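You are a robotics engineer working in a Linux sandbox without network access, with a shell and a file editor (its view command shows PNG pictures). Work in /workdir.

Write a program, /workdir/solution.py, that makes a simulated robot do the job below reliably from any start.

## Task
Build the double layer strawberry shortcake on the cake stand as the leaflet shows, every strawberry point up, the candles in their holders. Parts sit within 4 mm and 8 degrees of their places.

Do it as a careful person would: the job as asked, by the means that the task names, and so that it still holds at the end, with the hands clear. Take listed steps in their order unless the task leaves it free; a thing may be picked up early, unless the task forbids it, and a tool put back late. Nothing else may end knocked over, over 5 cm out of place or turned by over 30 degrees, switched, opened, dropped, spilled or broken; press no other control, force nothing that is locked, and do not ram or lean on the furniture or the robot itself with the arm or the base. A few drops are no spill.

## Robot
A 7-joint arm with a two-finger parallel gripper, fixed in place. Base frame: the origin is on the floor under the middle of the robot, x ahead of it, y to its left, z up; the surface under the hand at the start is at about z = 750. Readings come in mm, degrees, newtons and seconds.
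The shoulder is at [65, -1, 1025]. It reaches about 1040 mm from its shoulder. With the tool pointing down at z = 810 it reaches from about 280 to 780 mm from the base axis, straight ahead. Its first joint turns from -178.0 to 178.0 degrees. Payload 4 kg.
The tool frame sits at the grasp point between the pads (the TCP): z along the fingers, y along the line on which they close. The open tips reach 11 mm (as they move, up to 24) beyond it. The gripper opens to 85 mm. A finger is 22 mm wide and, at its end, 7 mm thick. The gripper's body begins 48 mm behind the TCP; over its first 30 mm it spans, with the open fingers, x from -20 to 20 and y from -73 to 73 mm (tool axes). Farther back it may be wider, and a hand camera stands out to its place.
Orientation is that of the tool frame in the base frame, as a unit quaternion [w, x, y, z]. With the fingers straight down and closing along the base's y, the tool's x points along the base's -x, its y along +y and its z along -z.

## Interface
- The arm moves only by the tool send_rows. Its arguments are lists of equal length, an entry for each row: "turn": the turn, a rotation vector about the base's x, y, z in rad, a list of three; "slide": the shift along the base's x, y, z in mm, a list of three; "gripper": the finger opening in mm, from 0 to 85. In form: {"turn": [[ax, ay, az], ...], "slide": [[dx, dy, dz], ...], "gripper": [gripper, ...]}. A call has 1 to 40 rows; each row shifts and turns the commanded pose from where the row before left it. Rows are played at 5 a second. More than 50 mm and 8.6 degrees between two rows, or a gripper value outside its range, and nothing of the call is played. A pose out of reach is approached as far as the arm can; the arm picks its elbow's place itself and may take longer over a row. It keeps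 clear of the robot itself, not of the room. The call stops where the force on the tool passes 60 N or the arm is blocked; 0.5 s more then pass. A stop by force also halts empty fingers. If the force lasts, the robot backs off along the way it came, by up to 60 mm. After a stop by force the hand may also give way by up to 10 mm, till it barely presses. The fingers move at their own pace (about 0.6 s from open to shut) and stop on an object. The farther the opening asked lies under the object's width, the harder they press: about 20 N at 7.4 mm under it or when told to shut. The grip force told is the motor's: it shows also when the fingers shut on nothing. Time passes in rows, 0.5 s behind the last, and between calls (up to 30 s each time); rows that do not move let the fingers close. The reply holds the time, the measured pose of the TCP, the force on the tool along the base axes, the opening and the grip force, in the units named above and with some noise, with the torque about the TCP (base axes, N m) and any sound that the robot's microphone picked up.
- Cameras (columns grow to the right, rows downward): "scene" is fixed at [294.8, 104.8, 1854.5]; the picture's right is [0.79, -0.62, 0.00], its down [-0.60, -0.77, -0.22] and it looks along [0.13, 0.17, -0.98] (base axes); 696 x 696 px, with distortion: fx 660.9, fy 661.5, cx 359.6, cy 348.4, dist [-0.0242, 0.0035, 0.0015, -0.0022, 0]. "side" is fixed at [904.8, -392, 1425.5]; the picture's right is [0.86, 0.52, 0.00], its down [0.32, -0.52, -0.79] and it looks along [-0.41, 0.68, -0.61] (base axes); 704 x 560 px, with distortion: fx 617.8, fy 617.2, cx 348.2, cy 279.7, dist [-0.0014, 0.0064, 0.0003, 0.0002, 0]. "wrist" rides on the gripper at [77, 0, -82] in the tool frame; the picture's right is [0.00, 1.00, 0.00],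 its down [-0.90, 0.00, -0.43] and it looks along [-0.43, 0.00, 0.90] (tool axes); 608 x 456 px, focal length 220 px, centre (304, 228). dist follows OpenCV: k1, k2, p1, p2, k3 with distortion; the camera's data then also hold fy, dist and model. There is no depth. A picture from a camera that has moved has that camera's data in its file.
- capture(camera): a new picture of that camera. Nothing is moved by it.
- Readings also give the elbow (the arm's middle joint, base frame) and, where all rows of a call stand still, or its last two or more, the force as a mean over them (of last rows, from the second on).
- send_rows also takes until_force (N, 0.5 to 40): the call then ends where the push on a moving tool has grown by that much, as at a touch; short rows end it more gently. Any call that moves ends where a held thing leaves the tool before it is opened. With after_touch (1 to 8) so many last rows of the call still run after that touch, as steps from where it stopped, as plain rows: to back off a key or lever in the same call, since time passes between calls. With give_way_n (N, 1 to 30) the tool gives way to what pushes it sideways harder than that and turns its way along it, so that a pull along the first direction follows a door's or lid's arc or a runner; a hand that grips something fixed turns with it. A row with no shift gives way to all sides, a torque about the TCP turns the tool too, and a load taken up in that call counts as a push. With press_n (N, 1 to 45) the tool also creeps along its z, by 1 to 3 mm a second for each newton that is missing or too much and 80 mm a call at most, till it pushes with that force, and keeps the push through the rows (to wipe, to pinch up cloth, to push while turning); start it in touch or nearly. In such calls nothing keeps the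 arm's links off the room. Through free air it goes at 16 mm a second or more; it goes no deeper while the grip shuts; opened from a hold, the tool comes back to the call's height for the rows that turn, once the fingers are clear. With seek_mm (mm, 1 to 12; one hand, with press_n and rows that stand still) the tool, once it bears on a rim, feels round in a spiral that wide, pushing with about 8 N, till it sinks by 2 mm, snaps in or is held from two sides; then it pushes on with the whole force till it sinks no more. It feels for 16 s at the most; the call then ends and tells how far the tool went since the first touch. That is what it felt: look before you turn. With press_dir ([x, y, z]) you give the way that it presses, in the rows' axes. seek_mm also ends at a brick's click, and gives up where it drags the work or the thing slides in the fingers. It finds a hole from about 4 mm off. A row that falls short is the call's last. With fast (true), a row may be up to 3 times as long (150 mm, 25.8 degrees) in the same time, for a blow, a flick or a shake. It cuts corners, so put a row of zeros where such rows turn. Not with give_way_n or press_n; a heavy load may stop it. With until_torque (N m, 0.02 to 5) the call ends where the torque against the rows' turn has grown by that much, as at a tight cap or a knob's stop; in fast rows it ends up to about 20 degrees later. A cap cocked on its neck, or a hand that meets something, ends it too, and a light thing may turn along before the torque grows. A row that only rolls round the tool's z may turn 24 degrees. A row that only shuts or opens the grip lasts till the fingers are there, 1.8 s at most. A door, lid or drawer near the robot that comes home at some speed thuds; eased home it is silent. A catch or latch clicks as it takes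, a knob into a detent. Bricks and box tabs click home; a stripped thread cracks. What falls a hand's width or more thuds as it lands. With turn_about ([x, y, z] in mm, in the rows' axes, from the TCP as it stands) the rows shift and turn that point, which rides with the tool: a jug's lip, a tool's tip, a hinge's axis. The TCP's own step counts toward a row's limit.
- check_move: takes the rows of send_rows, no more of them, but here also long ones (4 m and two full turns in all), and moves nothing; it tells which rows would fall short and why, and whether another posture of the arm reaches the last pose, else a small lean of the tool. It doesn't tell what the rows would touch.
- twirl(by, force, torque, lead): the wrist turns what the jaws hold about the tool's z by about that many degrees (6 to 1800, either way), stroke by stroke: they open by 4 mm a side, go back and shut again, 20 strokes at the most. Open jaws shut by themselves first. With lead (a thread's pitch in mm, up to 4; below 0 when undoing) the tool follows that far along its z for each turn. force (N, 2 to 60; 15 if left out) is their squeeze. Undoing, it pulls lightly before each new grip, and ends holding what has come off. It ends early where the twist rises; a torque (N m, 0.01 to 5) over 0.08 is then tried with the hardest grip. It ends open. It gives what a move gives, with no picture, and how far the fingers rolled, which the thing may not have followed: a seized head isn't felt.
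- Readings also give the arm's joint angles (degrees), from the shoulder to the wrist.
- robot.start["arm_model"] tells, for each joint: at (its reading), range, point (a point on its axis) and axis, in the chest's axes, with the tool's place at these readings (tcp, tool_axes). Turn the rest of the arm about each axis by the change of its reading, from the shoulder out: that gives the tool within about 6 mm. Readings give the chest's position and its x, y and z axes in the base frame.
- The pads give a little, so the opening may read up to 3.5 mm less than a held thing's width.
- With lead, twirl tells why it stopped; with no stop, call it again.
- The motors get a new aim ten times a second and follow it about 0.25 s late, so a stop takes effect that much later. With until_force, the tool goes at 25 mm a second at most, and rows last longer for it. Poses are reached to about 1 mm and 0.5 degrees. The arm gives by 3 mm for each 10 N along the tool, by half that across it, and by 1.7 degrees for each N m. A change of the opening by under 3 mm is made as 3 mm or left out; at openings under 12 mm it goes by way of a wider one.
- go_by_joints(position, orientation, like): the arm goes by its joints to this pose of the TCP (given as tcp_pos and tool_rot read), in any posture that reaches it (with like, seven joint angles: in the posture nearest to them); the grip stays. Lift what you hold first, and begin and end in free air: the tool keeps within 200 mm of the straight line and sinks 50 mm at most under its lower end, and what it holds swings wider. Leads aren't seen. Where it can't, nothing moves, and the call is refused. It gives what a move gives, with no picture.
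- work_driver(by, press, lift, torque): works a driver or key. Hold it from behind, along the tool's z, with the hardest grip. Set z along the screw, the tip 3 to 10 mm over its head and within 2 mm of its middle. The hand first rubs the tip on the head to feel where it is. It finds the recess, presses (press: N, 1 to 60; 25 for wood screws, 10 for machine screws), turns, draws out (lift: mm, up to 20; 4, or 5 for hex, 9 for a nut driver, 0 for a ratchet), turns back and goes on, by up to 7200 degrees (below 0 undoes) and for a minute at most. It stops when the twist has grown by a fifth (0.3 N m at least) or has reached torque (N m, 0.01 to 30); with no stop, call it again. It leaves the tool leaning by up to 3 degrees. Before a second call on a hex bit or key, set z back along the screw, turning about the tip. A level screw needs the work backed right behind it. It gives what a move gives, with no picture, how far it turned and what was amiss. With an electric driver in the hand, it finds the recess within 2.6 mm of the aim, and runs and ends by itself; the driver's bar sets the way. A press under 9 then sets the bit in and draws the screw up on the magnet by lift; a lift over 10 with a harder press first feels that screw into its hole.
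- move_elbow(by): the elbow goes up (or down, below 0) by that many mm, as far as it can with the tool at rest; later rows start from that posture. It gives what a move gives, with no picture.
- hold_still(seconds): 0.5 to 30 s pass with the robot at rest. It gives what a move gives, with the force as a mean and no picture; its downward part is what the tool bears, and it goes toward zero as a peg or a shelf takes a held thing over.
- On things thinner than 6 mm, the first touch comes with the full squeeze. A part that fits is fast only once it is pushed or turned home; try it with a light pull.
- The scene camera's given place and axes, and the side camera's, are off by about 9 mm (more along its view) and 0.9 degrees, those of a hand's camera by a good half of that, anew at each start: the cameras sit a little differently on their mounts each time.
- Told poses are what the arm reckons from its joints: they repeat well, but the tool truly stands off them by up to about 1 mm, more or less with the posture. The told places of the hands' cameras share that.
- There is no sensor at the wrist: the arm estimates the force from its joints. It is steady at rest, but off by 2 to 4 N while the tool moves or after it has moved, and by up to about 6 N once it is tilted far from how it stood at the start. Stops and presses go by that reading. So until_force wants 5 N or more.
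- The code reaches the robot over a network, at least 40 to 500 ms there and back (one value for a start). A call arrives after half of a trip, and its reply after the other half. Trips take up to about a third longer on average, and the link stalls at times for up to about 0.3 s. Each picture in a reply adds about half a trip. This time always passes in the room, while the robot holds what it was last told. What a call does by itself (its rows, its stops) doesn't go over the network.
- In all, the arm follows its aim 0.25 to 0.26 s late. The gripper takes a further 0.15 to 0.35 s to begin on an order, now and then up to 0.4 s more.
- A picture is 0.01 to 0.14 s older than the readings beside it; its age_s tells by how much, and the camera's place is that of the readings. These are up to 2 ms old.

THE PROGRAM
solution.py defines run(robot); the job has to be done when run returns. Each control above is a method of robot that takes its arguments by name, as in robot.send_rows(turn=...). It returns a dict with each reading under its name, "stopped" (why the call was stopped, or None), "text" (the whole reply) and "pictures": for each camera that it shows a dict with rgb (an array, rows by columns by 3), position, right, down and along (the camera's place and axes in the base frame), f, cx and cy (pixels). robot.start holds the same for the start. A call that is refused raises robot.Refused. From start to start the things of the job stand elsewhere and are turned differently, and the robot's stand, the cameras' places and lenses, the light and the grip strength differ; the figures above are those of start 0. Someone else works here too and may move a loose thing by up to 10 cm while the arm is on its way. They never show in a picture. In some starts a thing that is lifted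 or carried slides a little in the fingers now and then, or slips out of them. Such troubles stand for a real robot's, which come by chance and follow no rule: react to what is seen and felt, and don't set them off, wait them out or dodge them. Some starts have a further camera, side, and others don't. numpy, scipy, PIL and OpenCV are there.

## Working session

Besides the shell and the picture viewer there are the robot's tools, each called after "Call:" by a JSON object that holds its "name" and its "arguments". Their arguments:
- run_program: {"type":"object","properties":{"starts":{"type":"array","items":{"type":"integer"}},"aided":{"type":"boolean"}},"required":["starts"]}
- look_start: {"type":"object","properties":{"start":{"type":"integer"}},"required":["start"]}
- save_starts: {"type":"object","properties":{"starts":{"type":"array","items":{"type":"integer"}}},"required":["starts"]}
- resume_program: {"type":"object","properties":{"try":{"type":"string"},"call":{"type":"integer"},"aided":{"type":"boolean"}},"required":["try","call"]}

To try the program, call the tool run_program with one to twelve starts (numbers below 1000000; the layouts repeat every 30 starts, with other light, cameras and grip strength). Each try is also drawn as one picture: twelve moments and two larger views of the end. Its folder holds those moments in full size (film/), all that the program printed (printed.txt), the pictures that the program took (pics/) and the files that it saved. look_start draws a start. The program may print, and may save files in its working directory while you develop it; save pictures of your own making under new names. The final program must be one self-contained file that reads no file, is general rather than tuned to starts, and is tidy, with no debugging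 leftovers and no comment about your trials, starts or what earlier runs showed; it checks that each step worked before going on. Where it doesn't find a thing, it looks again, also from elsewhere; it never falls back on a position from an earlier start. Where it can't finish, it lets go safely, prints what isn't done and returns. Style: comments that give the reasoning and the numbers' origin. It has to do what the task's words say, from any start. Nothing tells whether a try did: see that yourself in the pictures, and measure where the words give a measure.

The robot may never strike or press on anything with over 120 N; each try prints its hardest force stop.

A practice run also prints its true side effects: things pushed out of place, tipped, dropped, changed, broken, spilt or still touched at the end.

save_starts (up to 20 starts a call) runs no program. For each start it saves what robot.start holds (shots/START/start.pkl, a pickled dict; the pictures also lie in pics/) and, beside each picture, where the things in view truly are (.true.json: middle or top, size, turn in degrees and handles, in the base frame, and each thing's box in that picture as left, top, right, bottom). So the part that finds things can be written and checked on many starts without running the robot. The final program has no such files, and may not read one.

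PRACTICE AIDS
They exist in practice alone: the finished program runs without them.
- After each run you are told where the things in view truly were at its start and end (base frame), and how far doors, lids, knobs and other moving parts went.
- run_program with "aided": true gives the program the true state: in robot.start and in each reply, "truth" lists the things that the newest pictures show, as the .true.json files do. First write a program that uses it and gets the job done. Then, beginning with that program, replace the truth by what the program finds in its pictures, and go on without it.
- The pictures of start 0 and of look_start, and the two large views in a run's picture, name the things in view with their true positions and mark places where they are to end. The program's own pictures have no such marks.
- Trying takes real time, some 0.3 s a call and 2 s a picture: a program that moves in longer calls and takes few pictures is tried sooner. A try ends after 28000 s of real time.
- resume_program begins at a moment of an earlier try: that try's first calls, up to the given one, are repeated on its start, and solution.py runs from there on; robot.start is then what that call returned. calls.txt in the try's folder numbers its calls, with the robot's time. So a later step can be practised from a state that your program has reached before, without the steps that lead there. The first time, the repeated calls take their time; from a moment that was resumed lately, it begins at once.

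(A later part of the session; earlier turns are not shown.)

Call:
{"name": "run_program", "arguments": {"starts": [31,34,35,37,38,41,47,36,39,42,44,45], "aided": true}}

```text
start 31: the program ran to its end; ended at 828 s after 440 calls; force stops 0; side effects: none; picture: runs/065_start31/film.png
truly, at the start (base frame, mm): cake stand middle [544.0, 365.0, 777.0], turned -45.0 degrees; bottom sponge layer middle [361.0, 585.0, 825.0], turned -35.0 degrees; top sponge layer middle [763.0, 181.0, 816.0], turned -35.0 degrees; hulled strawberry middle [295.0, 349.0, 777.0], turned -45.0 degrees; hulled strawberry middle [316.0, 421.0, 777.0], turned 2.0 degrees; hulled strawberry middle [241.0, 397.0, 777.0], turned 49.0 degrees; hulled strawberry middle [265.0, 472.0, 777.0], turned 96.0 degrees; hulled strawberry middle [194.0, 452.0, 777.0], turned 143.0 degrees; hulled strawberry middle [210.0, 519.0, 777.0], turned -170.0 degrees; hulled strawberry middle [145.0, 505.0, 777.0], turned -123.0 degrees; hulled strawberry middle [526.0, 114.0, 777.0], turned -76.0 degrees; hulled strawberry middle [596.0, 133.0, 777.0], turned -29.0 degrees; hulled strawberry middle [581.0, 67.0, 777.0], turned 18.0 degrees; hulled strawberry middle [646.0, 81.0, 777.0], turned 65.0 degrees; hulled strawberry middle [630.0, 14.0, 777.0], turned 112.0 degrees; hulled strawberry middle [701.0, 34.0, 777.0], turned 159.0 degrees
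truly, at the end (base frame, mm): cake stand middle [544.0, 365.0, 777.0], turned -45.0 degrees; bottom sponge layer middle [544.0, 365.0, 821.0], turned -45.0 degrees; top sponge layer middle [543.0, 364.0, 883.0], turned -45.0 degrees; hulled strawberry middle [544.0, 289.0, 840.0], turned -67.0 degrees; hulled strawberry middle [490.0, 311.0, 840.0], turned -19.0 degrees; hulled strawberry middle [468.0, 365.0, 840.0], turned 28.0 degrees; hulled strawberry middle [490.0, 419.0, 840.0], turned 76.0 degrees; hulled strawberry middle [545.0, 440.0, 840.0], turned 115.0 degrees; hulled strawberry middle [599.0, 419.0, 840.0], turned 156.0 degrees; hulled strawberry middle [620.0, 365.0, 840.0], turned -166.0 degrees; hulled strawberry middle [597.0, 310.0, 840.0], turned -60.0 degrees; hulled strawberry middle [493.0, 415.0, 911.0], turned -1.0 degrees; hulled strawberry middle [612.0, 382.0, 911.0], turned 43.0 degrees; hulled strawberry middle [524.0, 295.0, 911.0], turned 88.0 degrees; hulled strawberry middle [562.0, 434.0, 911.0], turned 148.0 degrees; hulled strawberry middle [474.0, 346.0, 911.0], turned -168.0 degrees
The cake is built.

start 34: the program ran to its end; ended at 743 s after 413 calls; force stops 0; side effects: none; picture: runs/065_start34/film.png
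truly, at the start (base frame, mm): cake stand middle [547.0, 365.0, 777.0], turned -45.0 degrees; bottom sponge layer middle [363.0, 584.0, 825.0], turned -35.0 degrees; top sponge layer middle [767.0, 181.0, 816.0], turned -35.0 degrees; hulled strawberry middle [298.0, 349.0, 777.0], turned -45.0 degrees; hulled strawberry middle [319.0, 421.0, 777.0], turned 2.0 degrees; hulled strawberry middle [244.0, 397.0, 777.0], turned 49.0 degrees; hulled strawberry middle [268.0, 471.0, 777.0], turned 96.0 degrees; hulled strawberry middle [197.0, 451.0, 777.0], turned 143.0 degrees; hulled strawberry middle [212.0, 518.0, 777.0], turned -170.0 degrees; hulled strawberry middle [148.0, 504.0, 777.0], turned -123.0 degrees; hulled strawberry middle [530.0, 114.0, 777.0], turned -76.0 degrees; hulled strawberry middle [600.0, 133.0, 777.0], turned -29.0 degrees; hulled strawberry middle [585.0, 67.0, 777.0], turned 18.0 degrees; hulled strawberry middle [650.0, 81.0, 777.0], turned 65.0 degrees; hulled strawberry middle [633.0, 14.0, 777.0], turned 112.0 degrees; hulled strawberry middle [705.0, 34.0, 777.0], turned 159.0 degrees
truly, at the end (base frame, mm): cake stand middle [547.0, 365.0, 777.0], turned -45.0 degrees; bottom sponge layer middle [548.0, 365.0, 821.0], turned -45.0 degrees; top sponge layer middle [546.0, 365.0, 883.0], turned -45.0 degrees; hulled strawberry middle [548.0, 290.0, 840.0], turned -66.0 degrees; hulled strawberry middle [494.0, 311.0, 840.0], turned -19.0 degrees; hulled strawberry middle [472.0, 365.0, 840.0], turned 28.0 degrees; hulled strawberry middle [494.0, 419.0, 840.0], turned 76.0 degrees; hulled strawberry middle [548.0, 441.0, 840.0], turned 115.0 degrees; hulled strawberry middle [601.0, 419.0, 840.0], turned 157.0 degrees;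 hulled strawberry middle [624.0, 365.0, 840.0], turned -166.0 degrees; hulled strawberry middle [601.0, 311.0, 840.0], turned -60.0 degrees; hulled strawberry middle [496.0, 416.0, 911.0], turned -1.0 degrees; hulled strawberry middle [616.0, 383.0, 911.0], turned 43.0 degrees; hulled strawberry middle [528.0, 296.0, 911.0], turned 88.0 degrees; hulled strawberry middle [565.0, 434.0, 911.0], turned 148.0 degrees; hulled strawberry middle [477.0, 346.0, 911.0], turned -168.0 degrees
The cake is built.

start 35: the program ran to its end; ended at 919 s after 458 calls; force stops 0; side effects: none; picture: runs/065_start35/film.png
truly, at the start (base frame, mm): cake stand middle [539.0, 379.0, 777.0], turned -45.0 degrees; bottom sponge layer middle [355.0, 598.0, 825.0], turned -35.0 degrees; top sponge layer middle [758.0, 195.0, 816.0], turned -35.0 degrees; hulled strawberry middle [289.0, 363.0, 777.0], turned -45.0 degrees; hulled strawberry middle [311.0, 435.0, 777.0], turned 2.0 degrees; hulled strawberry middle [236.0, 411.0, 777.0], turned 49.0 degrees; hulled strawberry middle [259.0, 485.0, 777.0], turned 96.0 degrees; hulled strawberry middle [188.0, 465.0, 777.0], turned 143.0 degrees; hulled strawberry middle [204.0, 532.0, 777.0], turned -170.0 degrees; hulled strawberry middle [139.0, 518.0, 777.0], turned -123.0 degrees; hulled strawberry middle [521.0, 128.0, 777.0], turned -76.0 degrees; hulled strawberry middle [591.0, 147.0, 777.0], turned -29.0 degrees; hulled strawberry middle [576.0, 81.0, 777.0], turned 18.0 degrees; hulled strawberry middle [641.0, 95.0, 777.0], turned 65.0 degrees; hulled strawberry middle [625.0, 28.0, 777.0], turned 112.0 degrees; hulled strawberry middle [696.0, 48.0, 777.0], turned 159.0 degrees
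truly, at the end (base frame, mm): cake stand middle [539.0, 379.0, 777.0], turned -45.0 degrees; bottom sponge layer middle [538.0, 378.0, 821.0], turned -45.0 degrees; top sponge layer middle [537.0, 377.0, 883.0], turned -45.0 degrees; hulled strawberry middle [537.0, 302.0, 840.0], turned -68.0 degrees; hulled strawberry middle [484.0, 325.0, 840.0], turned -18.0 degrees; hulled strawberry middle [461.0, 378.0, 840.0], turned 28.0 degrees; hulled strawberry middle [483.0, 431.0, 840.0], turned 76.0 degrees; hulled strawberry middle [537.0, 454.0, 840.0], turned 116.0 degrees; hulled strawberry middle [590.0, 432.0, 840.0], turned 157.0 degrees; hulled strawberry middle [613.0, 377.0, 840.0], turned -166.0 degrees; hulled strawberry middle [591.0, 324.0, 840.0], turned -60.0 degrees; hulled strawberry middle [487.0, 427.0, 911.0], turned 0.0 degrees; hulled strawberry middle [606.0, 395.0, 911.0], turned 41.0 degrees; hulled strawberry middle [518.0, 309.0, 911.0], turned 90.0 degrees; hulled strawberry middle [556.0, 446.0, 911.0], turned 149.0 degrees; hulled strawberry middle [468.0, 359.0, 911.0], turned -167.0 degrees
The cake is built.

start 37: the program ran to its end; ended at 790 s after 447 calls; force stops 0; side effects: none; picture: runs/065_start37/film.png
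truly, at the start (base frame, mm): cake stand middle [570.0, 347.0, 777.0], turned -45.0 degrees; bottom sponge layer middle [387.0, 567.0, 825.0], turned -35.0 degrees; top sponge layer middle [788.0, 163.0, 816.0], turned -35.0 degrees; hulled strawberry middle [320.0, 332.0, 777.0], turned -45.0 degrees; hulled strawberry middle [342.0, 404.0, 777.0], turned 2.0 degrees; hulled strawberry middle [267.0, 380.0, 777.0], turned 49.0 degrees; hulled strawberry middle [290.0, 455.0, 777.0], turned 96.0 degrees; hulled strawberry middle [219.0, 435.0, 777.0], turned 143.0 degrees; hulled strawberry middle [236.0, 502.0, 777.0], turned -170.0 degrees; hulled strawberry middle [171.0, 488.0, 777.0], turned -123.0 degrees; hulled strawberry middle [552.0, 97.0, 777.0], turned -76.0 degrees; hulled strawberry middle [622.0, 115.0, 777.0], turned -29.0 degrees; hulled strawberry middle [606.0, 49.0, 777.0], turned 18.0 degrees; hulled strawberry middle [671.0, 63.0, 777.0], turned 65.0 degrees; hulled strawberry middle [655.0, -4.0, 777.0], turned 112.0 degrees; hulled strawberry middle [726.0, 16.0, 777.0], turned 159.0 degrees
truly, at the end (base frame, mm): cake stand middle [570.0, 347.0, 777.0], turned -45.0 degrees; bottom sponge layer middle [570.0, 347.0, 821.0], turned -45.0 degrees; top sponge layer middle [568.0, 346.0, 883.0], turned -45.0 degrees; hulled strawberry middle [569.0, 271.0, 840.0], turned -66.0 degrees; hulled strawberry middle [515.0, 294.0, 840.0], turned -19.0 degrees; hulled strawberry middle [494.0, 348.0, 840.0], turned 29.0 degrees; hulled strawberry middle [517.0, 400.0, 840.0], turned 76.0 degrees; hulled strawberry middle [570.0, 424.0, 840.0], turned 116.0 degrees; hulled strawberry middle [623.0, 400.0, 840.0], turned 157.0 degrees; hulled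 strawberry middle [645.0, 346.0, 840.0], turned -165.0 degrees; hulled strawberry middle [622.0, 293.0, 840.0], turned -60.0 degrees; hulled strawberry middle [517.0, 397.0, 911.0], turned -1.0 degrees; hulled strawberry middle [637.0, 364.0, 911.0], turned 43.0 degrees; hulled strawberry middle [550.0, 277.0, 911.0], turned 87.0 degrees; hulled strawberry middle [587.0, 416.0, 911.0], turned 148.0 degrees; hulled strawberry middle [499.0, 328.0, 911.0], turned -169.0 degrees
The cake is built.

start 38: the program ran to its end; ended at 801 s after 444 calls; force stops 0; side effects: none; picture: runs/065_start38/film.png
truly, at the start (base frame, mm): cake stand middle [535.0, 376.0, 777.0], turned -45.0 degrees; bottom sponge layer middle [351.0, 595.0, 825.0], turned -35.0 degrees; top sponge layer middle [755.0, 192.0, 816.0], turned -35.0 degrees; hulled strawberry middle [286.0, 359.0, 777.0], turned -45.0 degrees; hulled strawberry middle [307.0, 431.0, 777.0], turned 2.0 degrees; hulled strawberry middle [232.0, 407.0, 777.0], turned 49.0 degrees; hulled strawberry middle [255.0, 482.0, 777.0], turned 96.0 degrees; hulled strawberry middle [184.0, 461.0, 777.0], turned 143.0 degrees; hulled strawberry middle [200.0, 528.0, 777.0], turned -170.0 degrees; hulled strawberry middle [135.0, 514.0, 777.0], turned -123.0 degrees; hulled strawberry middle [518.0, 125.0, 777.0], turned -76.0 degrees; hulled strawberry middle [588.0, 144.0, 777.0], turned -29.0 degrees; hulled strawberry middle [573.0, 78.0, 777.0], turned 18.0 degrees; hulled strawberry middle [638.0, 92.0, 777.0], turned 65.0 degrees; hulled strawberry middle [622.0, 25.0, 777.0], turned 112.0 degrees; hulled strawberry middle [693.0, 46.0, 777.0], turned 159.0 degrees
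truly, at the end (base frame, mm): cake stand middle [535.0, 376.0, 777.0], turned -45.0 degrees; bottom sponge layer middle [536.0, 377.0, 821.0], turned -45.0 degrees; top sponge layer middle [536.0, 377.0, 883.0], turned -45.0 degrees; hulled strawberry middle [537.0, 300.0, 840.0], turned -68.0 degrees; hulled strawberry middle [483.0, 323.0, 840.0], turned -19.0 degrees; hulled strawberry middle [459.0, 378.0, 840.0], turned 29.0 degrees; hulled strawberry middle [482.0, 431.0, 840.0], turned 76.0 degrees; hulled strawberry middle [537.0, 453.0, 840.0], turned 114.0 degrees; hulled strawberry middle [590.0, 429.0, 840.0], turned 156.0 degrees; hulled strawberry middle [612.0, 377.0, 840.0], turned -166.0 degrees; hulled strawberry middle [589.0, 323.0, 840.0], turned -60.0 degrees; hulled strawberry middle [486.0, 428.0, 911.0], turned 1.0 degrees; hulled strawberry middle [606.0, 396.0, 911.0], turned 43.0 degrees; hulled strawberry middle [518.0, 307.0, 911.0], turned 87.0 degrees; hulled strawberry middle [555.0, 446.0, 911.0], turned 149.0 degrees; hulled strawberry middle [467.0, 358.0, 911.0], turned -167.0 degrees
The cake is built.

start 41: the program ran to its end; ended at 965 s after 465 calls; force stops 0; side effects: none; picture: runs/065_start41/film.png
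truly, at the start (base frame, mm): cake stand middle [547.0, 365.0, 777.0], turned -45.0 degrees; bottom sponge layer middle [363.0, 584.0, 825.0], turned -35.0 degrees; top sponge layer middle [767.0, 181.0, 816.0], turned -35.0 degrees; hulled strawberry middle [298.0, 349.0, 777.0], turned -45.0 degrees; hulled strawberry middle [319.0, 421.0, 777.0], turned 2.0 degrees; hulled strawberry middle [244.0, 397.0, 777.0], turned 49.0 degrees; hulled strawberry middle [268.0, 471.0, 777.0], turned 96.0 degrees; hulled strawberry middle [197.0, 451.0, 777.0], turned 143.0 degrees; hulled strawberry middle [212.0, 518.0, 777.0], turned -170.0 degrees; hulled strawberry middle [148.0, 504.0, 777.0], turned -123.0 degrees; hulled strawberry middle [530.0, 114.0, 777.0], turned -76.0 degrees; hulled strawberry middle [600.0, 133.0, 777.0], turned -29.0 degrees; hulled strawberry middle [585.0, 67.0, 777.0], turned 18.0 degrees; hulled strawberry middle [650.0, 81.0, 777.0], turned 65.0 degrees; hulled strawberry middle [633.0, 14.0, 777.0], turned 112.0 degrees; hulled strawberry middle [705.0, 34.0, 777.0], turned 159.0 degrees
truly, at the end (base frame, mm): cake stand middle [547.0, 365.0, 777.0], turned -45.0 degrees; bottom sponge layer middle [547.0, 364.0, 821.0], turned -45.0 degrees; top sponge layer middle [547.0, 364.0, 883.0], turned -45.0 degrees; hulled strawberry middle [548.0, 289.0, 840.0], turned -68.0 degrees; hulled strawberry middle [495.0, 310.0, 840.0], turned -19.0 degrees; hulled strawberry middle [471.0, 365.0, 840.0], turned 27.0 degrees; hulled strawberry middle [494.0, 417.0, 840.0], turned 76.0 degrees; hulled strawberry middle [548.0, 440.0, 840.0], turned 114.0 degrees; hulled strawberry middle [601.0, 418.0, 840.0], turned -178.0 degrees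; hulled strawberry middle [623.0, 364.0, 840.0], turned -166.0 degrees; hulled strawberry middle [601.0, 311.0, 840.0], turned -60.0 degrees; hulled strawberry middle [497.0, 414.0, 911.0], turned 0.0 degrees; hulled strawberry middle [615.0, 383.0, 911.0], turned 43.0 degrees; hulled strawberry middle [528.0, 295.0, 911.0], turned 90.0 degrees; hulled strawberry middle [566.0, 433.0, 911.0], turned 150.0 degrees; hulled strawberry middle [478.0, 345.0, 911.0], turned -166.0 degrees
The cake is built.

start 47: the program ran to its end; ended at 881 s after 472 calls; force stops 0; side effects: none; picture: runs/065_start47/film.png
truly, at the start (base frame, mm): cake stand middle [547.0, 365.0, 777.0], turned -45.0 degrees; bottom sponge layer middle [363.0, 584.0, 825.0], turned -35.0 degrees; top sponge layer middle [767.0, 181.0, 816.0], turned -35.0 degrees; hulled strawberry middle [298.0, 349.0, 777.0], turned -45.0 degrees; hulled strawberry middle [319.0, 421.0, 777.0], turned 2.0 degrees; hulled strawberry middle [244.0, 397.0, 777.0], turned 49.0 degrees; hulled strawberry middle [268.0, 471.0, 777.0], turned 96.0 degrees; hulled strawberry middle [197.0, 451.0, 777.0], turned 143.0 degrees; hulled strawberry middle [212.0, 518.0, 777.0], turned -170.0 degrees; hulled strawberry middle [148.0, 504.0, 777.0], turned -123.0 degrees; hulled strawberry middle [530.0, 114.0, 777.0], turned -76.0 degrees; hulled strawberry middle [600.0, 133.0, 777.0], turned -29.0 degrees; hulled strawberry middle [585.0, 67.0, 777.0], turned 18.0 degrees; hulled strawberry middle [650.0, 81.0, 777.0], turned 65.0 degrees; hulled strawberry middle [633.0, 14.0, 777.0], turned 112.0 degrees; hulled strawberry middle [705.0, 34.0, 777.0], turned 159.0 degrees
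truly, at the end (base frame, mm): cake stand middle [547.0, 365.0, 777.0], turned -45.0 degrees; bottom sponge layer middle [548.0, 365.0, 821.0], turned -45.0 degrees; top sponge layer middle [547.0, 364.0, 883.0], turned -45.0 degrees; hulled strawberry middle [548.0, 289.0, 840.0], turned -67.0 degrees; hulled strawberry middle [495.0, 311.0, 840.0], turned -19.0 degrees; hulled strawberry middle [472.0, 365.0, 840.0], turned 29.0 degrees; hulled strawberry middle [494.0, 418.0, 840.0], turned 76.0 degrees; hulled strawberry middle [548.0, 441.0, 840.0], turned 115.0 degrees; hulled strawberry middle [601.0, 419.0, 840.0], turned 156.0 degrees; hulled strawberry middle [624.0, 366.0, 840.0], turned -166.0 degrees; hulled strawberry middle [601.0, 311.0, 840.0], turned -61.0 degrees; hulled strawberry middle [496.0, 415.0, 911.0], turned 0.0 degrees; hulled strawberry middle [616.0, 384.0, 911.0], turned 43.0 degrees; hulled strawberry middle [529.0, 295.0, 911.0], turned 87.0 degrees; hulled strawberry middle [566.0, 434.0, 911.0], turned 150.0 degrees; hulled strawberry middle [478.0, 345.0, 911.0], turned -169.0 degrees
The cake is built.

start 36: the program ran to its end; ended at 1794 s after 1137 calls; force stops 0; side effects: cake berry9 broken; picture: runs/065_start36/film.png
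truly, at the start (base frame, mm): cake stand middle [547.0, 365.0, 777.0], turned -45.0 degrees; bottom sponge layer middle [363.0, 584.0, 825.0], turned -35.0 degrees; top sponge layer middle [767.0, 181.0, 816.0], turned -35.0 degrees; hulled strawberry middle [298.0, 349.0, 777.0], turned -45.0 degrees; hulled strawberry middle [319.0, 421.0, 777.0], turned 2.0 degrees; hulled strawberry middle [244.0, 397.0, 777.0], turned 49.0 degrees; hulled strawberry middle [268.0, 471.0, 777.0], turned 96.0 degrees; hulled strawberry middle [197.0, 451.0, 777.0], turned 143.0 degrees; hulled strawberry middle [212.0, 518.0, 777.0], turned -170.0 degrees; hulled strawberry middle [148.0, 504.0, 777.0], turned -123.0 degrees; hulled strawberry middle [530.0, 114.0, 777.0], turned -76.0 degrees; hulled strawberry middle [600.0, 133.0, 777.0], turned -29.0 degrees; hulled strawberry middle [585.0, 67.0, 777.0], turned 18.0 degrees; hulled strawberry middle [650.0, 81.0, 777.0], turned 65.0 degrees; hulled strawberry middle [633.0, 14.0, 777.0], turned 112.0 degrees; hulled strawberry middle [705.0, 34.0, 777.0], turned 159.0 degrees
truly, at the end (base frame, mm): cake stand middle [547.0, 365.0, 777.0], turned -45.0 degrees; bottom sponge layer middle [547.0, 365.0, 821.0], turned -45.0 degrees; top sponge layer middle [548.0, 361.0, 883.0], turned -45.0 degrees; hulled strawberry middle [546.0, 288.0, 840.0], turned -67.0 degrees; hulled strawberry middle [493.0, 312.0, 840.0], turned -19.0 degrees; hulled strawberry middle [471.0, 365.0, 840.0], turned 28.0 degrees; hulled strawberry middle [493.0, 417.0, 840.0], turned 76.0 degrees; hulled strawberry middle [547.0, 440.0, 840.0], turned 115.0 degrees; hulled strawberry middle [600.0, 418.0, 840.0], turned 157.0 degrees;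 hulled strawberry middle [622.0, 364.0, 840.0], turned -166.0 degrees; hulled strawberry middle [600.0, 310.0, 840.0], turned -60.0 degrees; hulled strawberry middle [634.0, 249.0, 773.0], turned 131.0 degrees; hulled strawberry middle [615.0, 381.0, 911.0], turned 45.0 degrees; hulled strawberry middle [528.0, 293.0, 911.0], turned -45.0 degrees; hulled strawberry middle [566.0, 429.0, 912.0], turned 167.0 degrees; hulled strawberry middle [397.0, 582.0, 801.0], turned 122.0 degrees
Stopped, as a place is out of reach. Not done: the last check
The hand could not be taken away, as a place is out of reach.

start 39: the program ran to its end; ended at 866 s after 437 calls; force stops 0; side effects: none; picture: runs/065_start39/film.png
truly, at the start (base frame, mm): cake stand middle [534.0, 375.0, 777.0], turned -45.0 degrees; bottom sponge layer middle [350.0, 594.0, 825.0], turned -35.0 degrees; top sponge layer middle [754.0, 192.0, 816.0], turned -35.0 degrees; hulled strawberry middle [285.0, 359.0, 777.0], turned -45.0 degrees; hulled strawberry middle [306.0, 431.0, 777.0], turned 2.0 degrees; hulled strawberry middle [231.0, 407.0, 777.0], turned 49.0 degrees; hulled strawberry middle [254.0, 481.0, 777.0], turned 96.0 degrees; hulled strawberry middle [183.0, 461.0, 777.0], turned 143.0 degrees; hulled strawberry middle [199.0, 528.0, 777.0], turned -170.0 degrees; hulled strawberry middle [135.0, 514.0, 777.0], turned -123.0 degrees; hulled strawberry middle [517.0, 125.0, 777.0], turned -76.0 degrees; hulled strawberry middle [587.0, 144.0, 777.0], turned -29.0 degrees; hulled strawberry middle [572.0, 78.0, 777.0], turned 18.0 degrees; hulled strawberry middle [637.0, 92.0, 777.0], turned 65.0 degrees; hulled strawberry middle [620.0, 24.0, 777.0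], turned 112.0 degrees; hulled strawberry middle [692.0, 45.0, 777.0], turned 159.0 degrees
truly, at the end (base frame, mm): cake stand middle [534.0, 375.0, 777.0], turned -45.0 degrees; bottom sponge layer middle [534.0, 376.0, 821.0], turned -45.0 degrees; top sponge layer middle [533.0, 375.0, 883.0], turned -45.0 degrees; hulled strawberry middle [535.0, 299.0, 840.0], turned -68.0 degrees; hulled strawberry middle [480.0, 322.0, 840.0], turned -19.0 degrees; hulled strawberry middle [458.0, 376.0, 840.0], turned 28.0 degrees; hulled strawberry middle [480.0, 430.0, 840.0], turned 76.0 degrees; hulled strawberry middle [535.0, 452.0, 840.0], turned 115.0 degrees; hulled strawberry middle [588.0, 429.0, 840.0], turned 157.0 degrees; hulled strawberry middle [610.0, 375.0, 840.0], turned -166.0 degrees; hulled strawberry middle [588.0, 322.0, 840.0], turned -60.0 degrees; hulled strawberry middle [482.0, 425.0, 911.0], turned 0.0 degrees; hulled strawberry middle [602.0, 395.0, 911.0], turned 43.0 degrees; hulled strawberry middle [514.0, 306.0, 911.0], turned 90.0 degrees; hulled strawberry middle [551.0, 444.0, 911.0], turned 150.0 degrees; hulled strawberry middle [464.0, 356.0, 911.0], turned -166.0 degrees
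The cake is built.

start 42: the program ran to its end; ended at 846 s after 452 calls; force stops 0; side effects: none; picture: runs/065_start42/film.png
truly, at the start (base frame, mm): cake stand middle [547.0, 365.0, 777.0], turned -45.0 degrees; bottom sponge layer middle [363.0, 584.0, 825.0], turned -35.0 degrees; top sponge layer middle [767.0, 181.0, 816.0], turned -35.0 degrees; hulled strawberry middle [298.0, 349.0, 777.0], turned -45.0 degrees; hulled strawberry middle [319.0, 421.0, 777.0], turned 2.0 degrees; hulled strawberry middle [244.0, 397.0, 777.0], turned 49.0 degrees; hulled strawberry middle [268.0, 471.0, 777.0], turned 96.0 degrees; hulled strawberry middle [197.0, 451.0, 777.0], turned 143.0 degrees; hulled strawberry middle [212.0, 518.0, 777.0], turned -170.0 degrees; hulled strawberry middle [148.0, 504.0, 777.0], turned -123.0 degrees; hulled strawberry middle [530.0, 114.0, 777.0], turned -76.0 degrees; hulled strawberry middle [600.0, 133.0, 777.0], turned -29.0 degrees; hulled strawberry middle [585.0, 67.0, 777.0], turned 18.0 degrees; hulled strawberry middle [650.0, 81.0, 777.0], turned 65.0 degrees; hulled strawberry middle [633.0, 14.0, 777.0], turned 112.0 degrees; hulled strawberry middle [705.0, 34.0, 777.0], turned 159.0 degrees
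truly, at the end (base frame, mm): cake stand middle [547.0, 365.0, 777.0], turned -45.0 degrees; bottom sponge layer middle [548.0, 366.0, 821.0], turned -46.0 degrees; top sponge layer middle [546.0, 365.0, 883.0], turned -45.0 degrees; hulled strawberry middle [547.0, 290.0, 840.0], turned -67.0 degrees; hulled strawberry middle [494.0, 313.0, 840.0], turned -19.0 degrees; hulled strawberry middle [472.0, 366.0, 840.0], turned 28.0 degrees; hulled strawberry middle [494.0, 420.0, 840.0], turned 76.0 degrees; hulled strawberry middle [548.0, 442.0, 840.0], turned 108.0 degrees; hulled strawberry middle [602.0, 419.0, 840.0], turned 157.0 degrees; hulled strawberry middle [624.0, 365.0, 840.0], turned -166.0 degrees; hulled strawberry middle [600.0, 312.0, 840.0], turned -61.0 degrees; hulled strawberry middle [496.0, 415.0, 911.0], turned 1.0 degrees; hulled strawberry middle [616.0, 384.0, 911.0], turned 44.0 degrees; hulled strawberry middle [528.0, 296.0, 911.0], turned 88.0 degrees; hulled strawberry middle [565.0, 434.0, 911.0], turned 149.0 degrees; hulled strawberry middle [477.0, 346.0, 911.0], turned -167.0 degrees
The cake is built.

start 44: the program ran to its end; ended at 734 s after 409 calls; force stops 0; side effects: none; picture: runs/065_start44/film.png
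truly, at the start (base frame, mm): cake stand middle [545.0, 370.0, 777.0], turned -45.0 degrees; bottom sponge layer middle [361.0, 588.0, 825.0], turned -35.0 degrees; top sponge layer middle [765.0, 187.0, 816.0], turned -35.0 degrees; hulled strawberry middle [296.0, 353.0, 777.0], turned -45.0 degrees; hulled strawberry middle [317.0, 425.0, 777.0], turned 2.0 degrees; hulled strawberry middle [242.0, 401.0, 777.0], turned 49.0 degrees; hulled strawberry middle [265.0, 475.0, 777.0], turned 96.0 degrees; hulled strawberry middle [194.0, 455.0, 777.0], turned 143.0 degrees; hulled strawberry middle [210.0, 522.0, 777.0], turned -170.0 degrees; hulled strawberry middle [145.0, 507.0, 777.0], turned -123.0 degrees; hulled strawberry middle [529.0, 119.0, 777.0], turned -76.0 degrees; hulled strawberry middle [599.0, 138.0, 777.0], turned -29.0 degrees; hulled strawberry middle [584.0, 72.0, 777.0], turned 18.0 degrees; hulled strawberry middle [649.0, 87.0, 777.0], turned 65.0 degrees; hulled strawberry middle [633.0, 19.0, 777.0], turned 112.0 degrees; hulled strawberry middle [704.0, 40.0, 777.0], turned 159.0 degrees
truly, at the end (base frame, mm): cake stand middle [546.0, 370.0, 777.0], turned -45.0 degrees; bottom sponge layer middle [547.0, 370.0, 821.0], turned -45.0 degrees; top sponge layer middle [545.0, 370.0, 883.0], turned -45.0 degrees; hulled strawberry middle [547.0, 293.0, 840.0], turned -67.0 degrees; hulled strawberry middle [493.0, 316.0, 840.0], turned -18.0 degrees; hulled strawberry middle [471.0, 370.0, 840.0], turned 28.0 degrees; hulled strawberry middle [492.0, 423.0, 840.0], turned 76.0 degrees; hulled strawberry middle [547.0, 446.0, 840.0], turned 116.0 degrees; hulled strawberry middle [601.0, 423.0, 840.0], turned 157.0 degrees;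 hulled strawberry middle [622.0, 371.0, 840.0], turned -165.0 degrees; hulled strawberry middle [600.0, 316.0, 840.0], turned -60.0 degrees; hulled strawberry middle [494.0, 421.0, 911.0], turned 0.0 degrees; hulled strawberry middle [614.0, 390.0, 911.0], turned 44.0 degrees; hulled strawberry middle [527.0, 302.0, 911.0], turned 90.0 degrees; hulled strawberry middle [563.0, 440.0, 911.0], turned 150.0 degrees; hulled strawberry middle [476.0, 352.0, 911.0], turned -167.0 degrees
The cake is built.

start 45: the program ran to its end; ended at 850 s after 404 calls; force stops 0; side effects: none; picture: runs/065_start45/film.png
truly, at the start (base frame, mm): cake stand middle [541.0, 374.0, 777.0], turned -46.0 degrees; bottom sponge layer middle [361.0, 596.0, 825.0], turned -36.0 degrees; top sponge layer middle [758.0, 186.0, 816.0], turned -36.0 degrees; hulled strawberry middle [291.0, 361.0, 777.0], turned -46.0 degrees; hulled strawberry middle [314.0, 433.0, 777.0], turned 1.0 degrees; hulled strawberry middle [238.0, 410.0, 777.0], turned 48.0 degrees; hulled strawberry middle [263.0, 484.0, 777.0], turned 95.0 degrees; hulled strawberry middle [192.0, 465.0, 777.0], turned 142.0 degrees; hulled strawberry middle [209.0, 532.0, 777.0], turned -171.0 degrees; hulled strawberry middle [144.0, 519.0, 777.0], turned -124.0 degrees; hulled strawberry middle [520.0, 123.0, 777.0], turned -77.0 degrees; hulled strawberry middle [590.0, 141.0, 777.0], turned -30.0 degrees; hulled strawberry middle [574.0, 75.0, 777.0], turned 17.0 degrees; hulled strawberry middle [639.0, 88.0, 777.0], turned 64.0 degrees; hulled strawberry middle [622.0, 21.0, 777.0], turned 111.0 degrees; hulled strawberry middle [693.0, 41.0, 777.0], turned 158.0 degrees
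truly, at the end (base frame, mm): cake stand middle [541.0, 373.0, 777.0], turned -46.0 degrees; bottom sponge layer middle [543.0, 373.0, 821.0], turned -46.0 degrees; top sponge layer middle [542.0, 374.0, 883.0], turned -46.0 degrees; hulled strawberry middle [543.0, 298.0, 840.0], turned -69.0 degrees; hulled strawberry middle [489.0, 321.0, 840.0], turned -20.0 degrees; hulled strawberry middle [468.0, 374.0, 840.0], turned 27.0 degrees; hulled strawberry middle [491.0, 428.0, 840.0], turned 75.0 degrees; hulled strawberry middle [545.0, 449.0, 840.0], turned 114.0 degrees; hulled strawberry middle [598.0, 425.0, 840.0], turned 156.0 degrees; hulled strawberry middle [619.0, 372.0, 840.0], turned -167.0 degrees; hulled strawberry middle [596.0, 319.0, 840.0], turned -62.0 degrees; hulled strawberry middle [492.0, 425.0, 911.0], turned 0.0 degrees; hulled strawberry middle [611.0, 392.0, 911.0], turned 43.0 degrees; hulled strawberry middle [523.0, 305.0, 911.0], turned 88.0 degrees; hulled strawberry middle [562.0, 442.0, 911.0], turned 150.0 degrees; hulled strawberry middle [472.0, 356.0, 911.0], turned -169.0 degrees
The cake is built.
```

```bash
cd /workdir; python dev/score.py runs/065_*; grep -n "^>\|RAISE\|STOP\|= " runs/065_start36/log.txt | cut -c1-170 | sed -n '40,150p'
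```

```text
065_start31 bot (array([0., 0.]), 0.0) top (array([-1., -1.]), 0.0, 0) str ['31.6'] nudges 5 raise 0 stop 1
    before 2.1 0.0 0.4 1.0 0.4 1.0 0.4 1.0 | after 1.5 0.0 1.3 1.4 0.4 0.0 0.4 0.0 | upper - 2.3 0.8 0.9 0.6 1.4
065_start34 bot (array([1., 0.]), 0.0) top (array([-1.,  0.]), 0.0, 0) str ['16.1'] nudges 3 raise 0 stop 2
    before 0.4 1.0 0.4 1.0 0.8 1.0 0.8 1.4 | after 0.4 1.0 0.4 1.0 0.8 1.0 0.8 1.4 | upper - 0.8 0.8 0.1 0.6 0.7
065_start35 bot (array([-1., -1.]), 0.0) top (array([-2., -2.]), 0.0, 0) str ['20.4'] nudges 5 raise 0 stop 3
    before 2.1 2.8 1.9 2.2 2.9 2.2 1.8 2.2 | after 2.1 2.8 2.8 2.2 2.9 2.2 1.3 2.2 | upper - 3.7 3.0 3.1 2.0 2.4
065_start36 bot (array([0., 0.]), 0.0) top (array([ 1., -4.]), 0.0, 0) str ['21.6'] nudges 8 raise 13 stop 8
    before 1.5 1.0 1.0 0.0 1.5 1.0 0.8 1.4 | after 1.5 1.4 1.0 1.0 1.8 0.0 0.8 1.4 | upper - 3.1 5.6/6 5.3/18 6.4 2.5
065_start37 bot (array([0., 0.]), 0.0) top (array([-2., -1.]), 0.0, 0) str ['17.3'] nudges 6 raise 0 stop 1
    before 1.8 1.4 1.0 1.0 1.0 0.0 1.5 1.0 | after 1.8 1.4 1.0 1.0 1.0 1.0 1.5 1.0 | upper - 3.0 1.7 2.3 1.5 1.4
065_start38 bot (array([1., 1.]), 0.0) top (array([1., 1.]), 0.0, 0) str ['23.3'] nudges 6 raise 0 stop 1
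    before 0.8 1.4 1.5 2.2 1.5 1.0 1.9 2.0 | after 0.8 1.4 1.5 2.2 1.5 2.0 1.9 2.0 | upper - 2.0 1.4 2.2 1.7 1.7/2
065_start39 bot (array([0., 1.]), 0.0) top (array([-1.,  0.]), 0.0, 0) str ['23.2'] nudges 5 raise 0 stop 1
    before 0.4 0.0 0.4 1.0 1.3 1.0 0.8 1.0 | after 0.8 0.0 0.4 1.4 1.3 1.0 0.8 1.0 | upper - 2.1 1.7 1.4 0.6 1.5
065_start41 bot (array([ 0., -1.]), 0.0) top (array([ 0., -1.]), 0.0, 0) str ['22.3'] nudges 4 raise 1 stop 3
    before 1.3 1.4 0.8 1.4 1.9 1.0 1.5 1.4 | after 0.4 1.0 0.8 1.4 1.9 0.0 2.1 1.0 | upper - 1.7 1.6 2.1 1.5 0.6
065_start42 bot (array([1., 1.]), -1.0) top (array([-1.,  0.]), 0.0, 0) str ['18.9'] nudges 4 raise 1 stop 3
    before 1.0 1.0 1.3 1.4 1.5 1.4 1.0 1.0 | after 1.0 1.0 1.3 1.4 1.5 1.4 1.9 1.0 | upper - 0.7 0.8 0.9 0.6 0.7
065_start44 bot (array([1., 0.]), 0.0) top (array([-1.,  0.]), 0.0, 0) str ['26.3'] nudges 3 raise 0 stop 1
    before 0.4 1.0 1.5 1.0 0.8 0.0 1.5 1.4 | after 0.4 1.0 1.5 1.0 0.8 1.0 0.8 1.4 | upper - 2.1 1.7 1.1 0.8 1.6
065_start45 bot (array([2., 0.]), 0.0) top (array([1., 1.]), 0.0, 0) str ['32.8'] nudges 2 raise 0 stop 1
    before 2.3 2.0 2.5 2.7 1.8 2.0 2.8 3.5 | after 2.3 2.0 2.5 2.7 2.8 3.0 2.8 3.5 | upper - 1.6 1.2 1.0 1.0 2.2
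065_start47 bot (array([1., 0.]), 0.0) top (array([ 0., -1.]), 0.0, 0) str ['18.5'] nudges 5 raise 0 stop 3
    before 0.4 1.4 0.4 0.0 1.0 1.0 1.8 1.4 | after 0.4 1.4 0.4 1.0 1.0 1.0 1.8 1.0 | upper - 0.7 0.7 0.9 1.5 0.8
205:  = nudge [544.5 364.1 894.6] yaw -45.7 axis [  0.   0. 100.] [([546.0, 366.0, 883.0], -47.0, 0)]
206:> nudge c246 t463 [  6.7 -26.2   0. ] [1.5 0.2 0. ]
207:  = nudge [546.1 364.3 894.6] yaw -45.0 axis [  0.   0. 100.] [([546.0, 366.0, 883.0], -47.0, 0)]
211:> nudge c253 t481 [  7.4 -26.    0. ] [-1.4  0.4  0. ]
212:  = nudge [545.9 364.3 894.6] yaw -44.6 axis [  0.   0. 100.] [([548.0, 365.0, 883.0], -44.0, 0)]
216:> nudge c260 t496 [  7.3 -26.    0. ] [-1. -0.  0.]
217:  = nudge [546.  364.3 894.6] yaw -44.8 axis [  0.   0. 100.] [([547.0, 365.0, 883.0], -45.0, 0)]
221:> fill c267 t512
222:> place_berry c267 t512
237:  = error 1.89
238:> place_berry c287 t545
250:  = error 1.82
251:> fill c304 t566
252:> place_berry c304 t566
264:  = error 0.76
265:> fill c323 t595
266:> place_berry c323 t595
284:  = error 0.48
285:> fill c346 t634
286:> place_berry c346 t634
298:  = error 2.59
299:> place_berry c362 t660
302:  STOP take_berry stopped in row 1: the held thing left the tool; the commande [493.8, 413.3, 926.0] 30.9 0.8
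320:  RAISE place_berry Dropped('the berry does not stand in its place')
321:> recover_berry c387 t691
323:> inspect c388 t691
327:  = inspect [492.8 419.9 900. ] yaw 3.4 axis [ 27.3 -35.2  89.5] [([498.0, 414.0, 914.0], 3.0, 22)]
330:> put_on_tin c400 t712
334:> inspect c407 t727
338:  = inspect [363.2 585.4 789.4] yaw -0.0 axis [-2.9 -2.7 99.9] [([363.0, 585.0, 805.0], 111.0, 1)]
339:> place_berry c413 t736
351:  = error 1.75
352:> fill c432 t764
353:> place_berry c432 t764
365:  = error 2.31
366:> place_berry c448 t791
371:  STOP pick_berry stopped in row 1: the held thing left the tool; the commande [475.3, 343.3, 934.6] 27.5 0.9
388:  = error 1.29
389:> fill c473 t817
390:> place_berry c473 t817
404:  = error 2.74
405:> place_berry c491 t846
415:  RAISE place_berry Dropped('what was held slipped out of the fingers')
416:> recover_berry c504 t861
418:> inspect c505 t861
422:  = inspect [526.2 295.6 896.1] yaw 0.1 axis [-6.6  5.  99.7] [([526.0, 297.0, 911.0], 90.0, 3)]
423:> place_berry c511 t870
441:  = error 2.2
442:> place_berry c536 t902
454:  RAISE place_berry Dropped('the berry does not stand in its place')
455:> recover_berry c552 t922
457:> inspect c553 t922
461:  = inspect [532.2 292.8 899.1] yaw 2.0 axis [-35.3  13.7  92.6] [([527.0, 295.0, 913.0], 88.0, 19)]
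470:> put_on_tin c574 t956
474:> inspect c581 t970
478:  = inspect [362.1 583.1 789.5] yaw -0.0 axis [ 1.   3.4 99.9] [([363.0, 584.0, 805.0], -14.0, 0)]
479:> place_berry c587 t979
491:  = error 1.9
492:> check_berries c606 t1008
502:> recover_berry c608 t1012
504:> inspect c609 t1012
508:  = inspect [565.2 431.7 895.7] yaw 0.1 axis [ 5.7 -5.3 99.7] [([567.0, 431.0, 911.0], 149.0, 2)]
509:> fill c615 t1022
510:> place_berry c615 t1022
528:  = error 1.21
529:> check_berries c636 t1050
539:> place_candle c638 t1054
543:> insert_candle c646 t1069
552:> place_candle c656 t1085
556:> insert_candle c664 t1099
565:> place_candle c674 t1115
569:> insert_candle c682 t1129
575:  STOP insert_candle stopped in row 7: the force on the tool changed by as much a [519.4, 368.5, 961.4] 8.2 27.8
576:> feel_candle c690 t1142
577:  STOP feel_candle stopped in row 19: the force on the tool changed by as much  [363.7, 584.1, 846.2] 8.2 27.5
581:  = feel_candle [-1.1 -0.2 56.4] yaw 33.8 axis [   0.5   -0.1 -100. ] []
590:> check_cake c704 t1169
591:> check_berries c704 t1169
601:> recover_berry c706 t1171
603:> inspect c707 t1171
607:  = inspect [610.9 381.8 895.3] yaw -0.1 axis [ 3.3  4.1 99.9] [([612.0, 383.0, 911.0], 44.0, 0)]
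608:> recover_berry c713 t1180
610:> inspect c714 t1180
614:  = inspect [561.9 431.5 895.5] yaw 0.1 axis [ 6.4 -8.4 99.4] [([563.0, 430.0, 911.0], 148.0, 1)]
615:> recover_berry c720 t1190
617:> inspect c721 t1190
621:  = inspect [592.6 314.2 896.3] yaw -0.0 axis [-7.6 -0.8 99.7] []
622:> recover_berry c727 t1199
624:> inspect c728 t1199
628:  = inspect [474.6 341.8 895. ] yaw -0.1 axis [ 6.1  2.5 99.8] [([476.0, 343.0, 911.0], -167.0, 0)]
629:> recover_berry c734 t1209
631:> inspect c735 t1209
635:  = inspect [490.9 414.9 898.6] yaw 2.3 axis [ 14.7 -27.9  94.9] [([494.0, 411.0, 913.0], 85.0, 18)]
653:> put_on_tin c765 t1252
657:> inspect c772 t1268
661:  = inspect [362.1 585.1 789.1] yaw 0.0 axis [10.4  2.  99.4] [([364.0, 586.0, 805.0], -155.0, 1)]
662:> fill c778 t1276
663:> place_berry c778 t1276
689:  RAISE place_berry Dropped('what was held slipped out of the fingers')
690:> recover_berry c809 t1318
692:> inspect c810 t1318
696:  = inspect [607.5 329.2 916.4] yaw -162.0 axis [ 79.8  31.6 -51.4] [([621.0, 335.0, 908.0], 96.0, 122)]
705:> put_on_tin c831 t1348
713:> inspect c840 t1365
717:  = inspect [359.5 572.8 789. ] yaw 0.0 axis [ 9.8  2.  99.5] [([361.0, 573.0, 805.0], -160.0, 1)]
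718:> place_berry c846 t1373
746:  = error 3.35
747:> place_berry c879 t1417
763:  = error 1.32
764:> fill c902 t1449
765:> place_berry c902 t1449
```

```bash
cd /workdir; sed -n '213,320p' runs/065_start36/log.txt | cut -c1-185
```

```text
#46 c260 t496 find_layer [495.1, 330.0, 1005.2] w85.3/0.0 F [-1.3, 0.0, 0.0]
    fit find_layer TOP [547.  364.3 894.6] moved [1.1 0.1 0. ] yaw -44.4 tilt 0.0 share 0.42 | vs truth [-0.  -0.7 -0.4] tilt 0 yaw -45.0
    lead 9.0 off 1.1
> nudge c260 t496 [  7.3 -26.    0. ] [-1. -0.  0.]
  = nudge [546.  364.3 894.6] yaw -44.8 axis [  0.   0. 100.] [([547.0, 365.0, 883.0], -45.0, 0)]
#47 c267 t512 find_layer [494.6, 330.4, 1004.6] w85.3/0.1 F [-0.6, -0.4, 0.0]
    fit find_layer TOP [545.4 364.2 894.6] moved [-0.6 -0.1  0. ] yaw -45.1 tilt 0.0 share 0.38 | vs truth [-0.6 -0.8 -0.4] tilt 0 yaw -45.0
    lead 10.2 off 0.7
> fill c267 t512
> place_berry c267 t512
#48 c269 t519 pick_berry [680.6, -40.6, 853.0] w39.4/0.0 F [-0.9, -0.7, -1.6]
    fit pick_berry BERRY [680.2 -40.7 761.8] moved [ 0.1 -0.3  0. ] yaw 0.0 tilt 0.0 share 0.93 | vs truth [ 47.2 -54.7  -0.2] tilt 0
  grip take_berry 27.2 -> 27.5/0.1 Fz -0.9
  grip take_berry -1 -> 27.5/0.1 Fz -0.9
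  grip take_berry 33.3 -> 33.7/0.1 Fz -0.9
  grip take_berry 27.0 -> 27.2/1.2 Fz -0.8
  grip take_berry -1 -> 27.2/0.6 Fz -0.9
#49 c279 t534 place_berry [596.1, 312.7, 965.4] w27.2/1.3 F [-1.8, -2.1, -1.7]
    fit approach TOP [545.1 364.1 894.6] moved [-0.3 -0.   0. ] yaw -45.1 tilt 0.0 share 0.34 | vs truth [-0.9 -0.9 -0.4] tilt 0 yaw -45.0
    lead 8.2 off 0.3
    fit place_berry BERRY [595.9 313.3 934.6] moved [0.1 0.5 0. ] yaw 31.2 tilt 0.5 share 0.80 | vs truth [ -4.    3.2 109.6] tilt 0
  grip place_berry 37.0 -> 37.1/0.1 Fz -0.9
#50 c287 t545 place_berry [595.7, 312.2, 970.8] w37.1/0.0 F [-0.6, -0.8, -2.4]
    fit place_berry BERRY [594.7 312.  894.6] moved [-1.5 -1.2  0. ] yaw 0.0 tilt 0.0 share 0.77 | vs truth [-5.3  2.  69.6] tilt 0
  = error 1.89
> place_berry c287 t545
#51 c289 t547 pick_berry [595.3, 312.0, 985.8] w40.5/0.0 F [-1.5, -2.4, -1.9]
    fit pick_berry BERRY [594.9 311.9 894.6] moved [ 0.2 -0.   0. ] yaw 0.0 tilt 0.0 share 0.81 | vs truth [-5.1  1.9 69.6] tilt 0
  grip take_berry 27.2 -> 28.6/1.1 Fz -1.7
  grip take_berry -1 -> 28.6/2.1 Fz -1.7
#52 c296 t555 place_berry [595.9, 313.4, 965.6] w28.6/1.8 F [-2.1, -2.0, -1.6]
    fit approach TOP [545.6 363.3 894.6] moved [ 0.2 -0.8  0. ] yaw -45.2 tilt 0.0 share 0.34 | vs truth [-1.4 -0.7 -0.4] tilt 0 yaw -45.0
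    lead 8.1 off 0.8
    fit place_berry BERRY [595.7 313.4 934.7] moved [-0.5  0.2 -0. ] yaw 0.5 tilt 0.5 share 0.60 | vs truth [ -4.5   3.4 109.7] tilt 0
  grip place_berry 37.0 -> 36.7/0.1 Fz -1.2
#53 c304 t566 place_berry [595.7, 312.9, 970.8] w36.7/0.0 F [-0.7, -0.3, -0.3]
    fit place_berry BERRY [594.8 311.9 894.6] moved [-1.3 -1.2  0. ] yaw 0.0 tilt 0.0 share 0.71 | vs truth [-5.2  1.9 69.6] tilt 0
  = error 1.82
> fill c304 t566
> place_berry c304 t566
#54 c306 t570 pick_berry [583.9, 67.0, 853.1] w40.1/0.1 F [-1.9, -1.0, -2.4]
    fit pick_berry BERRY [584.1  67.  761.8] moved [0.2 0.1 0. ] yaw 0.0 tilt 0.0 share 0.96 | vs truth [-0.9 -0.  -0.2] tilt 0
  grip take_berry 27.3 -> 27.5/1.7 Fz -2.1
  grip take_berry -1 -> 27.5/1.8 Fz -2.1
#55 c315 t584 place_berry [615.0, 382.9, 965.7] w27.5/1.1 F [-0.8, -1.2, -0.8]
    fit approach TOP [547.2 362.1 894.6] moved [-1.2  1.   0. ] yaw -45.2 tilt 0.0 share 0.37 | vs truth [ 0.2 -1.9 -0.4] tilt 0 yaw -45.0
    lead 6.3 off 2.7
    fit place_berry BERRY [614.8 382.9 934.8] moved [-0.  0.  0.] yaw 25.1 tilt 0.1 share 0.79 | vs truth [-0.1 -0.1 -0.2] tilt 0
  grip place_berry 37.0 -> 37.7/0.2 Fz -1.5
#56 c323 t595 place_berry [615.4, 382.9, 971.6] w37.7/0.0 F [1.0, 0.2, -1.7]
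    fit place_berry BERRY [615.4 382.  894.6] moved [ 0.4 -0.6  0. ] yaw 0.0 tilt 0.0 share 0.89 | vs truth [ 0.4 -1.  -1.4] tilt 1
  = error 0.76
> fill c323 t595
> place_berry c323 t595
#57 c325 t603 pick_berry [632.1, 13.3, 852.8] w40.5/0.1 F [0.9, -1.1, 0.1]
    fit pick_berry BERRY [632.6  13.7 761.8] moved [ 0.  -0.2  0. ] yaw 0.0 tilt 0.0 share 0.93 | vs truth [-0.4 -0.3 -0.2] tilt 0
  grip take_berry 27.3 -> 27.5/0.4 Fz -1.1
  grip take_berry -1 -> 27.5/0.4 Fz -1.1
  grip take_berry 33.4 -> 33.7/0.1 Fz -1.2
  grip take_berry 27.1 -> 27.5/0.0 Fz -1.2
  grip take_berry -1 -> 27.5/0.0 Fz -1.2
  grip take_berry 33.4 -> 33.7/0.0 Fz -1.2
  grip take_berry 26.9 -> 27.2/1.7 Fz -1.1
  grip take_berry -1 -> 27.2/1.2 Fz -1.1
#58 c340 t625 place_berry [564.0, 433.0, 964.7] w27.2/0.8 F [-0.9, -0.7, -1.6]
    fit approach TOP [545.4 363.6 894.6] moved [ 0.  -0.6  0. ] yaw -45.2 tilt 0.0 share 0.35 | vs truth [-1.6 -0.4 -0.4] tilt 0 yaw -45.0
    lead 9.8 off 0.6
    fit place_berry BERRY [564.6 433.  934.1] moved [-0.2 -0.6 -0. ] yaw 35.3 tilt 0.6 share 0.76 | vs truth [-0.6 -0.   0.1] tilt 1
  grip place_berry 37.0 -> 36.7/0.1 Fz -1.0
#59 c346 t634 place_berry [564.0, 433.2, 971.4] w36.7/0.1 F [-1.9, -1.5, -1.7]
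    fit place_berry BERRY [564.  433.2 894.6] moved [-0.2 -0.4  0. ] yaw 0.0 tilt 0.0 share 0.88 | vs truth [-3.   0.2 -3.4] tilt 11
  = error 0.48
> fill c346 t634
> place_berry c346 t634
#60 c348 t639 pick_berry [598.6, 132.8, 853.0] w40.1/0.1 F [-0.7, -0.3, -1.7]
    fit pick_berry BERRY [599.3 132.7 761.8] moved [0.1 0.  0. ] yaw 0.0 tilt 0.0 share 0.91 | vs truth [-0.7 -0.3 -0.2] tilt 0
  grip take_berry 27.3 -> 27.5/1.3 Fz -1.5
  grip take_berry -1 -> 27.5/1.3 Fz -1.3
#61 c357 t653 place_berry [495.0, 415.2, 965.2] w27.2/0.7 F [-1.3, -0.6, -1.5]
    fit approach TOP [546.5 363.  894.6] moved [ 1.2 -1.1  0. ] yaw -45.0 tilt 0.0 share 0.34 | vs truth [-0.5 -1.  -0.4] tilt 0 yaw -45.0
    lead 7.6 off 1.6
    fit place_berry BERRY [495.2 415.3 934.2] moved [ 0.6 -0.1  0. ] yaw 27.0 tilt 0.7 share 0.70 | vs truth [ 0.  -0.6 -0.8] tilt 1
  grip place_berry 37.0 -> 36.7/0.0 Fz -0.4
#62 c362 t660 place_berry [494.5, 415.0, 971.9] w36.7/0.0 F [-1.8, -3.5, -2.0]
    fit place_berry BERRY [493.5 412.8 894.6] moved [-1.1 -2.4  0. ] yaw 0.0 tilt 0.0 share 0.68 | vs truth [-3.5 -0.2 -4.4] tilt 21
  = error 2.59
> place_berry c362 t660
#63 c364 t662 pick_berry [493.0, 413.0, 985.1] w39.4/0.1 F [-1.1, -1.0, -0.7]
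    fit pick_berry BERRY [493.6 413.1 894.6] moved [0.1 0.3 0. ] yaw 0.0 tilt 0.0 share 0.71 | vs truth [-3.4  0.1 -4.4] tilt 21
  STOP take_berry stopped in row 1: the held thing left the tool; the commande [493.8, 413.3, 926.0] 30.9 0.8
  grip take_berry -1 -> 27.2/0.1 Fz -1.3
  grip take_berry 33.3 -> 33.3/0.1 Fz -1.3
  grip take_berry 27.0 -> 27.2/0.0 Fz -1.1
  grip take_berry -1 -> 27.2/0.5 Fz -1.1
  grip take_berry 33.3 -> 33.3/0.0 Fz -1.1
  grip take_berry 26.8 -> 27.2/0.0 Fz -1.1
  grip take_berry -1 -> 27.2/0.1 Fz -1.1
  grip take_berry 33.3 -> 33.3/0.1 Fz -1.1
  grip take_berry 26.5 -> 26.9/0.9 Fz -0.9
  grip take_berry -1 -> 26.9/1.3 Fz -0.8
#64 c379 t680 place_berry [495.0, 415.0, 964.8] w26.9/0.4 F [-1.4, -0.3, -1.6]
    fit approach TOP [546.3 363.3 894.6] moved [ 0.9 -0.8  0. ] yaw -45.3 tilt 0.0 share 0.37 | vs truth [-0.7 -0.7 -0.4] tilt 0 yaw -45.0
    lead 7.5 off 1.2
    fit place_berry BERRY [494.8 414.8 933.5] moved [-0.  -0.2  0. ] yaw 0.0 tilt 0.0 share 0.49 | vs truth [-3.2 -0.2 -3.5] tilt 20
  grip place_berry 37.0 -> 37.7/0.0 Fz -0.7
#65 c387 t691 place_berry [494.9, 415.4, 970.8] w37.7/0.0 F [-0.7, -0.4, -2.0]
    fit place_berry BERRY [494.2 414.1 894.6] moved [-0.3 -1.1  0. ] yaw 0.0 tilt 0.0 share 0.55 | vs truth [-3.8  0.1 -4.4] tilt 22
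  RAISE place_berry Dropped('the berry does not stand in its place')
```

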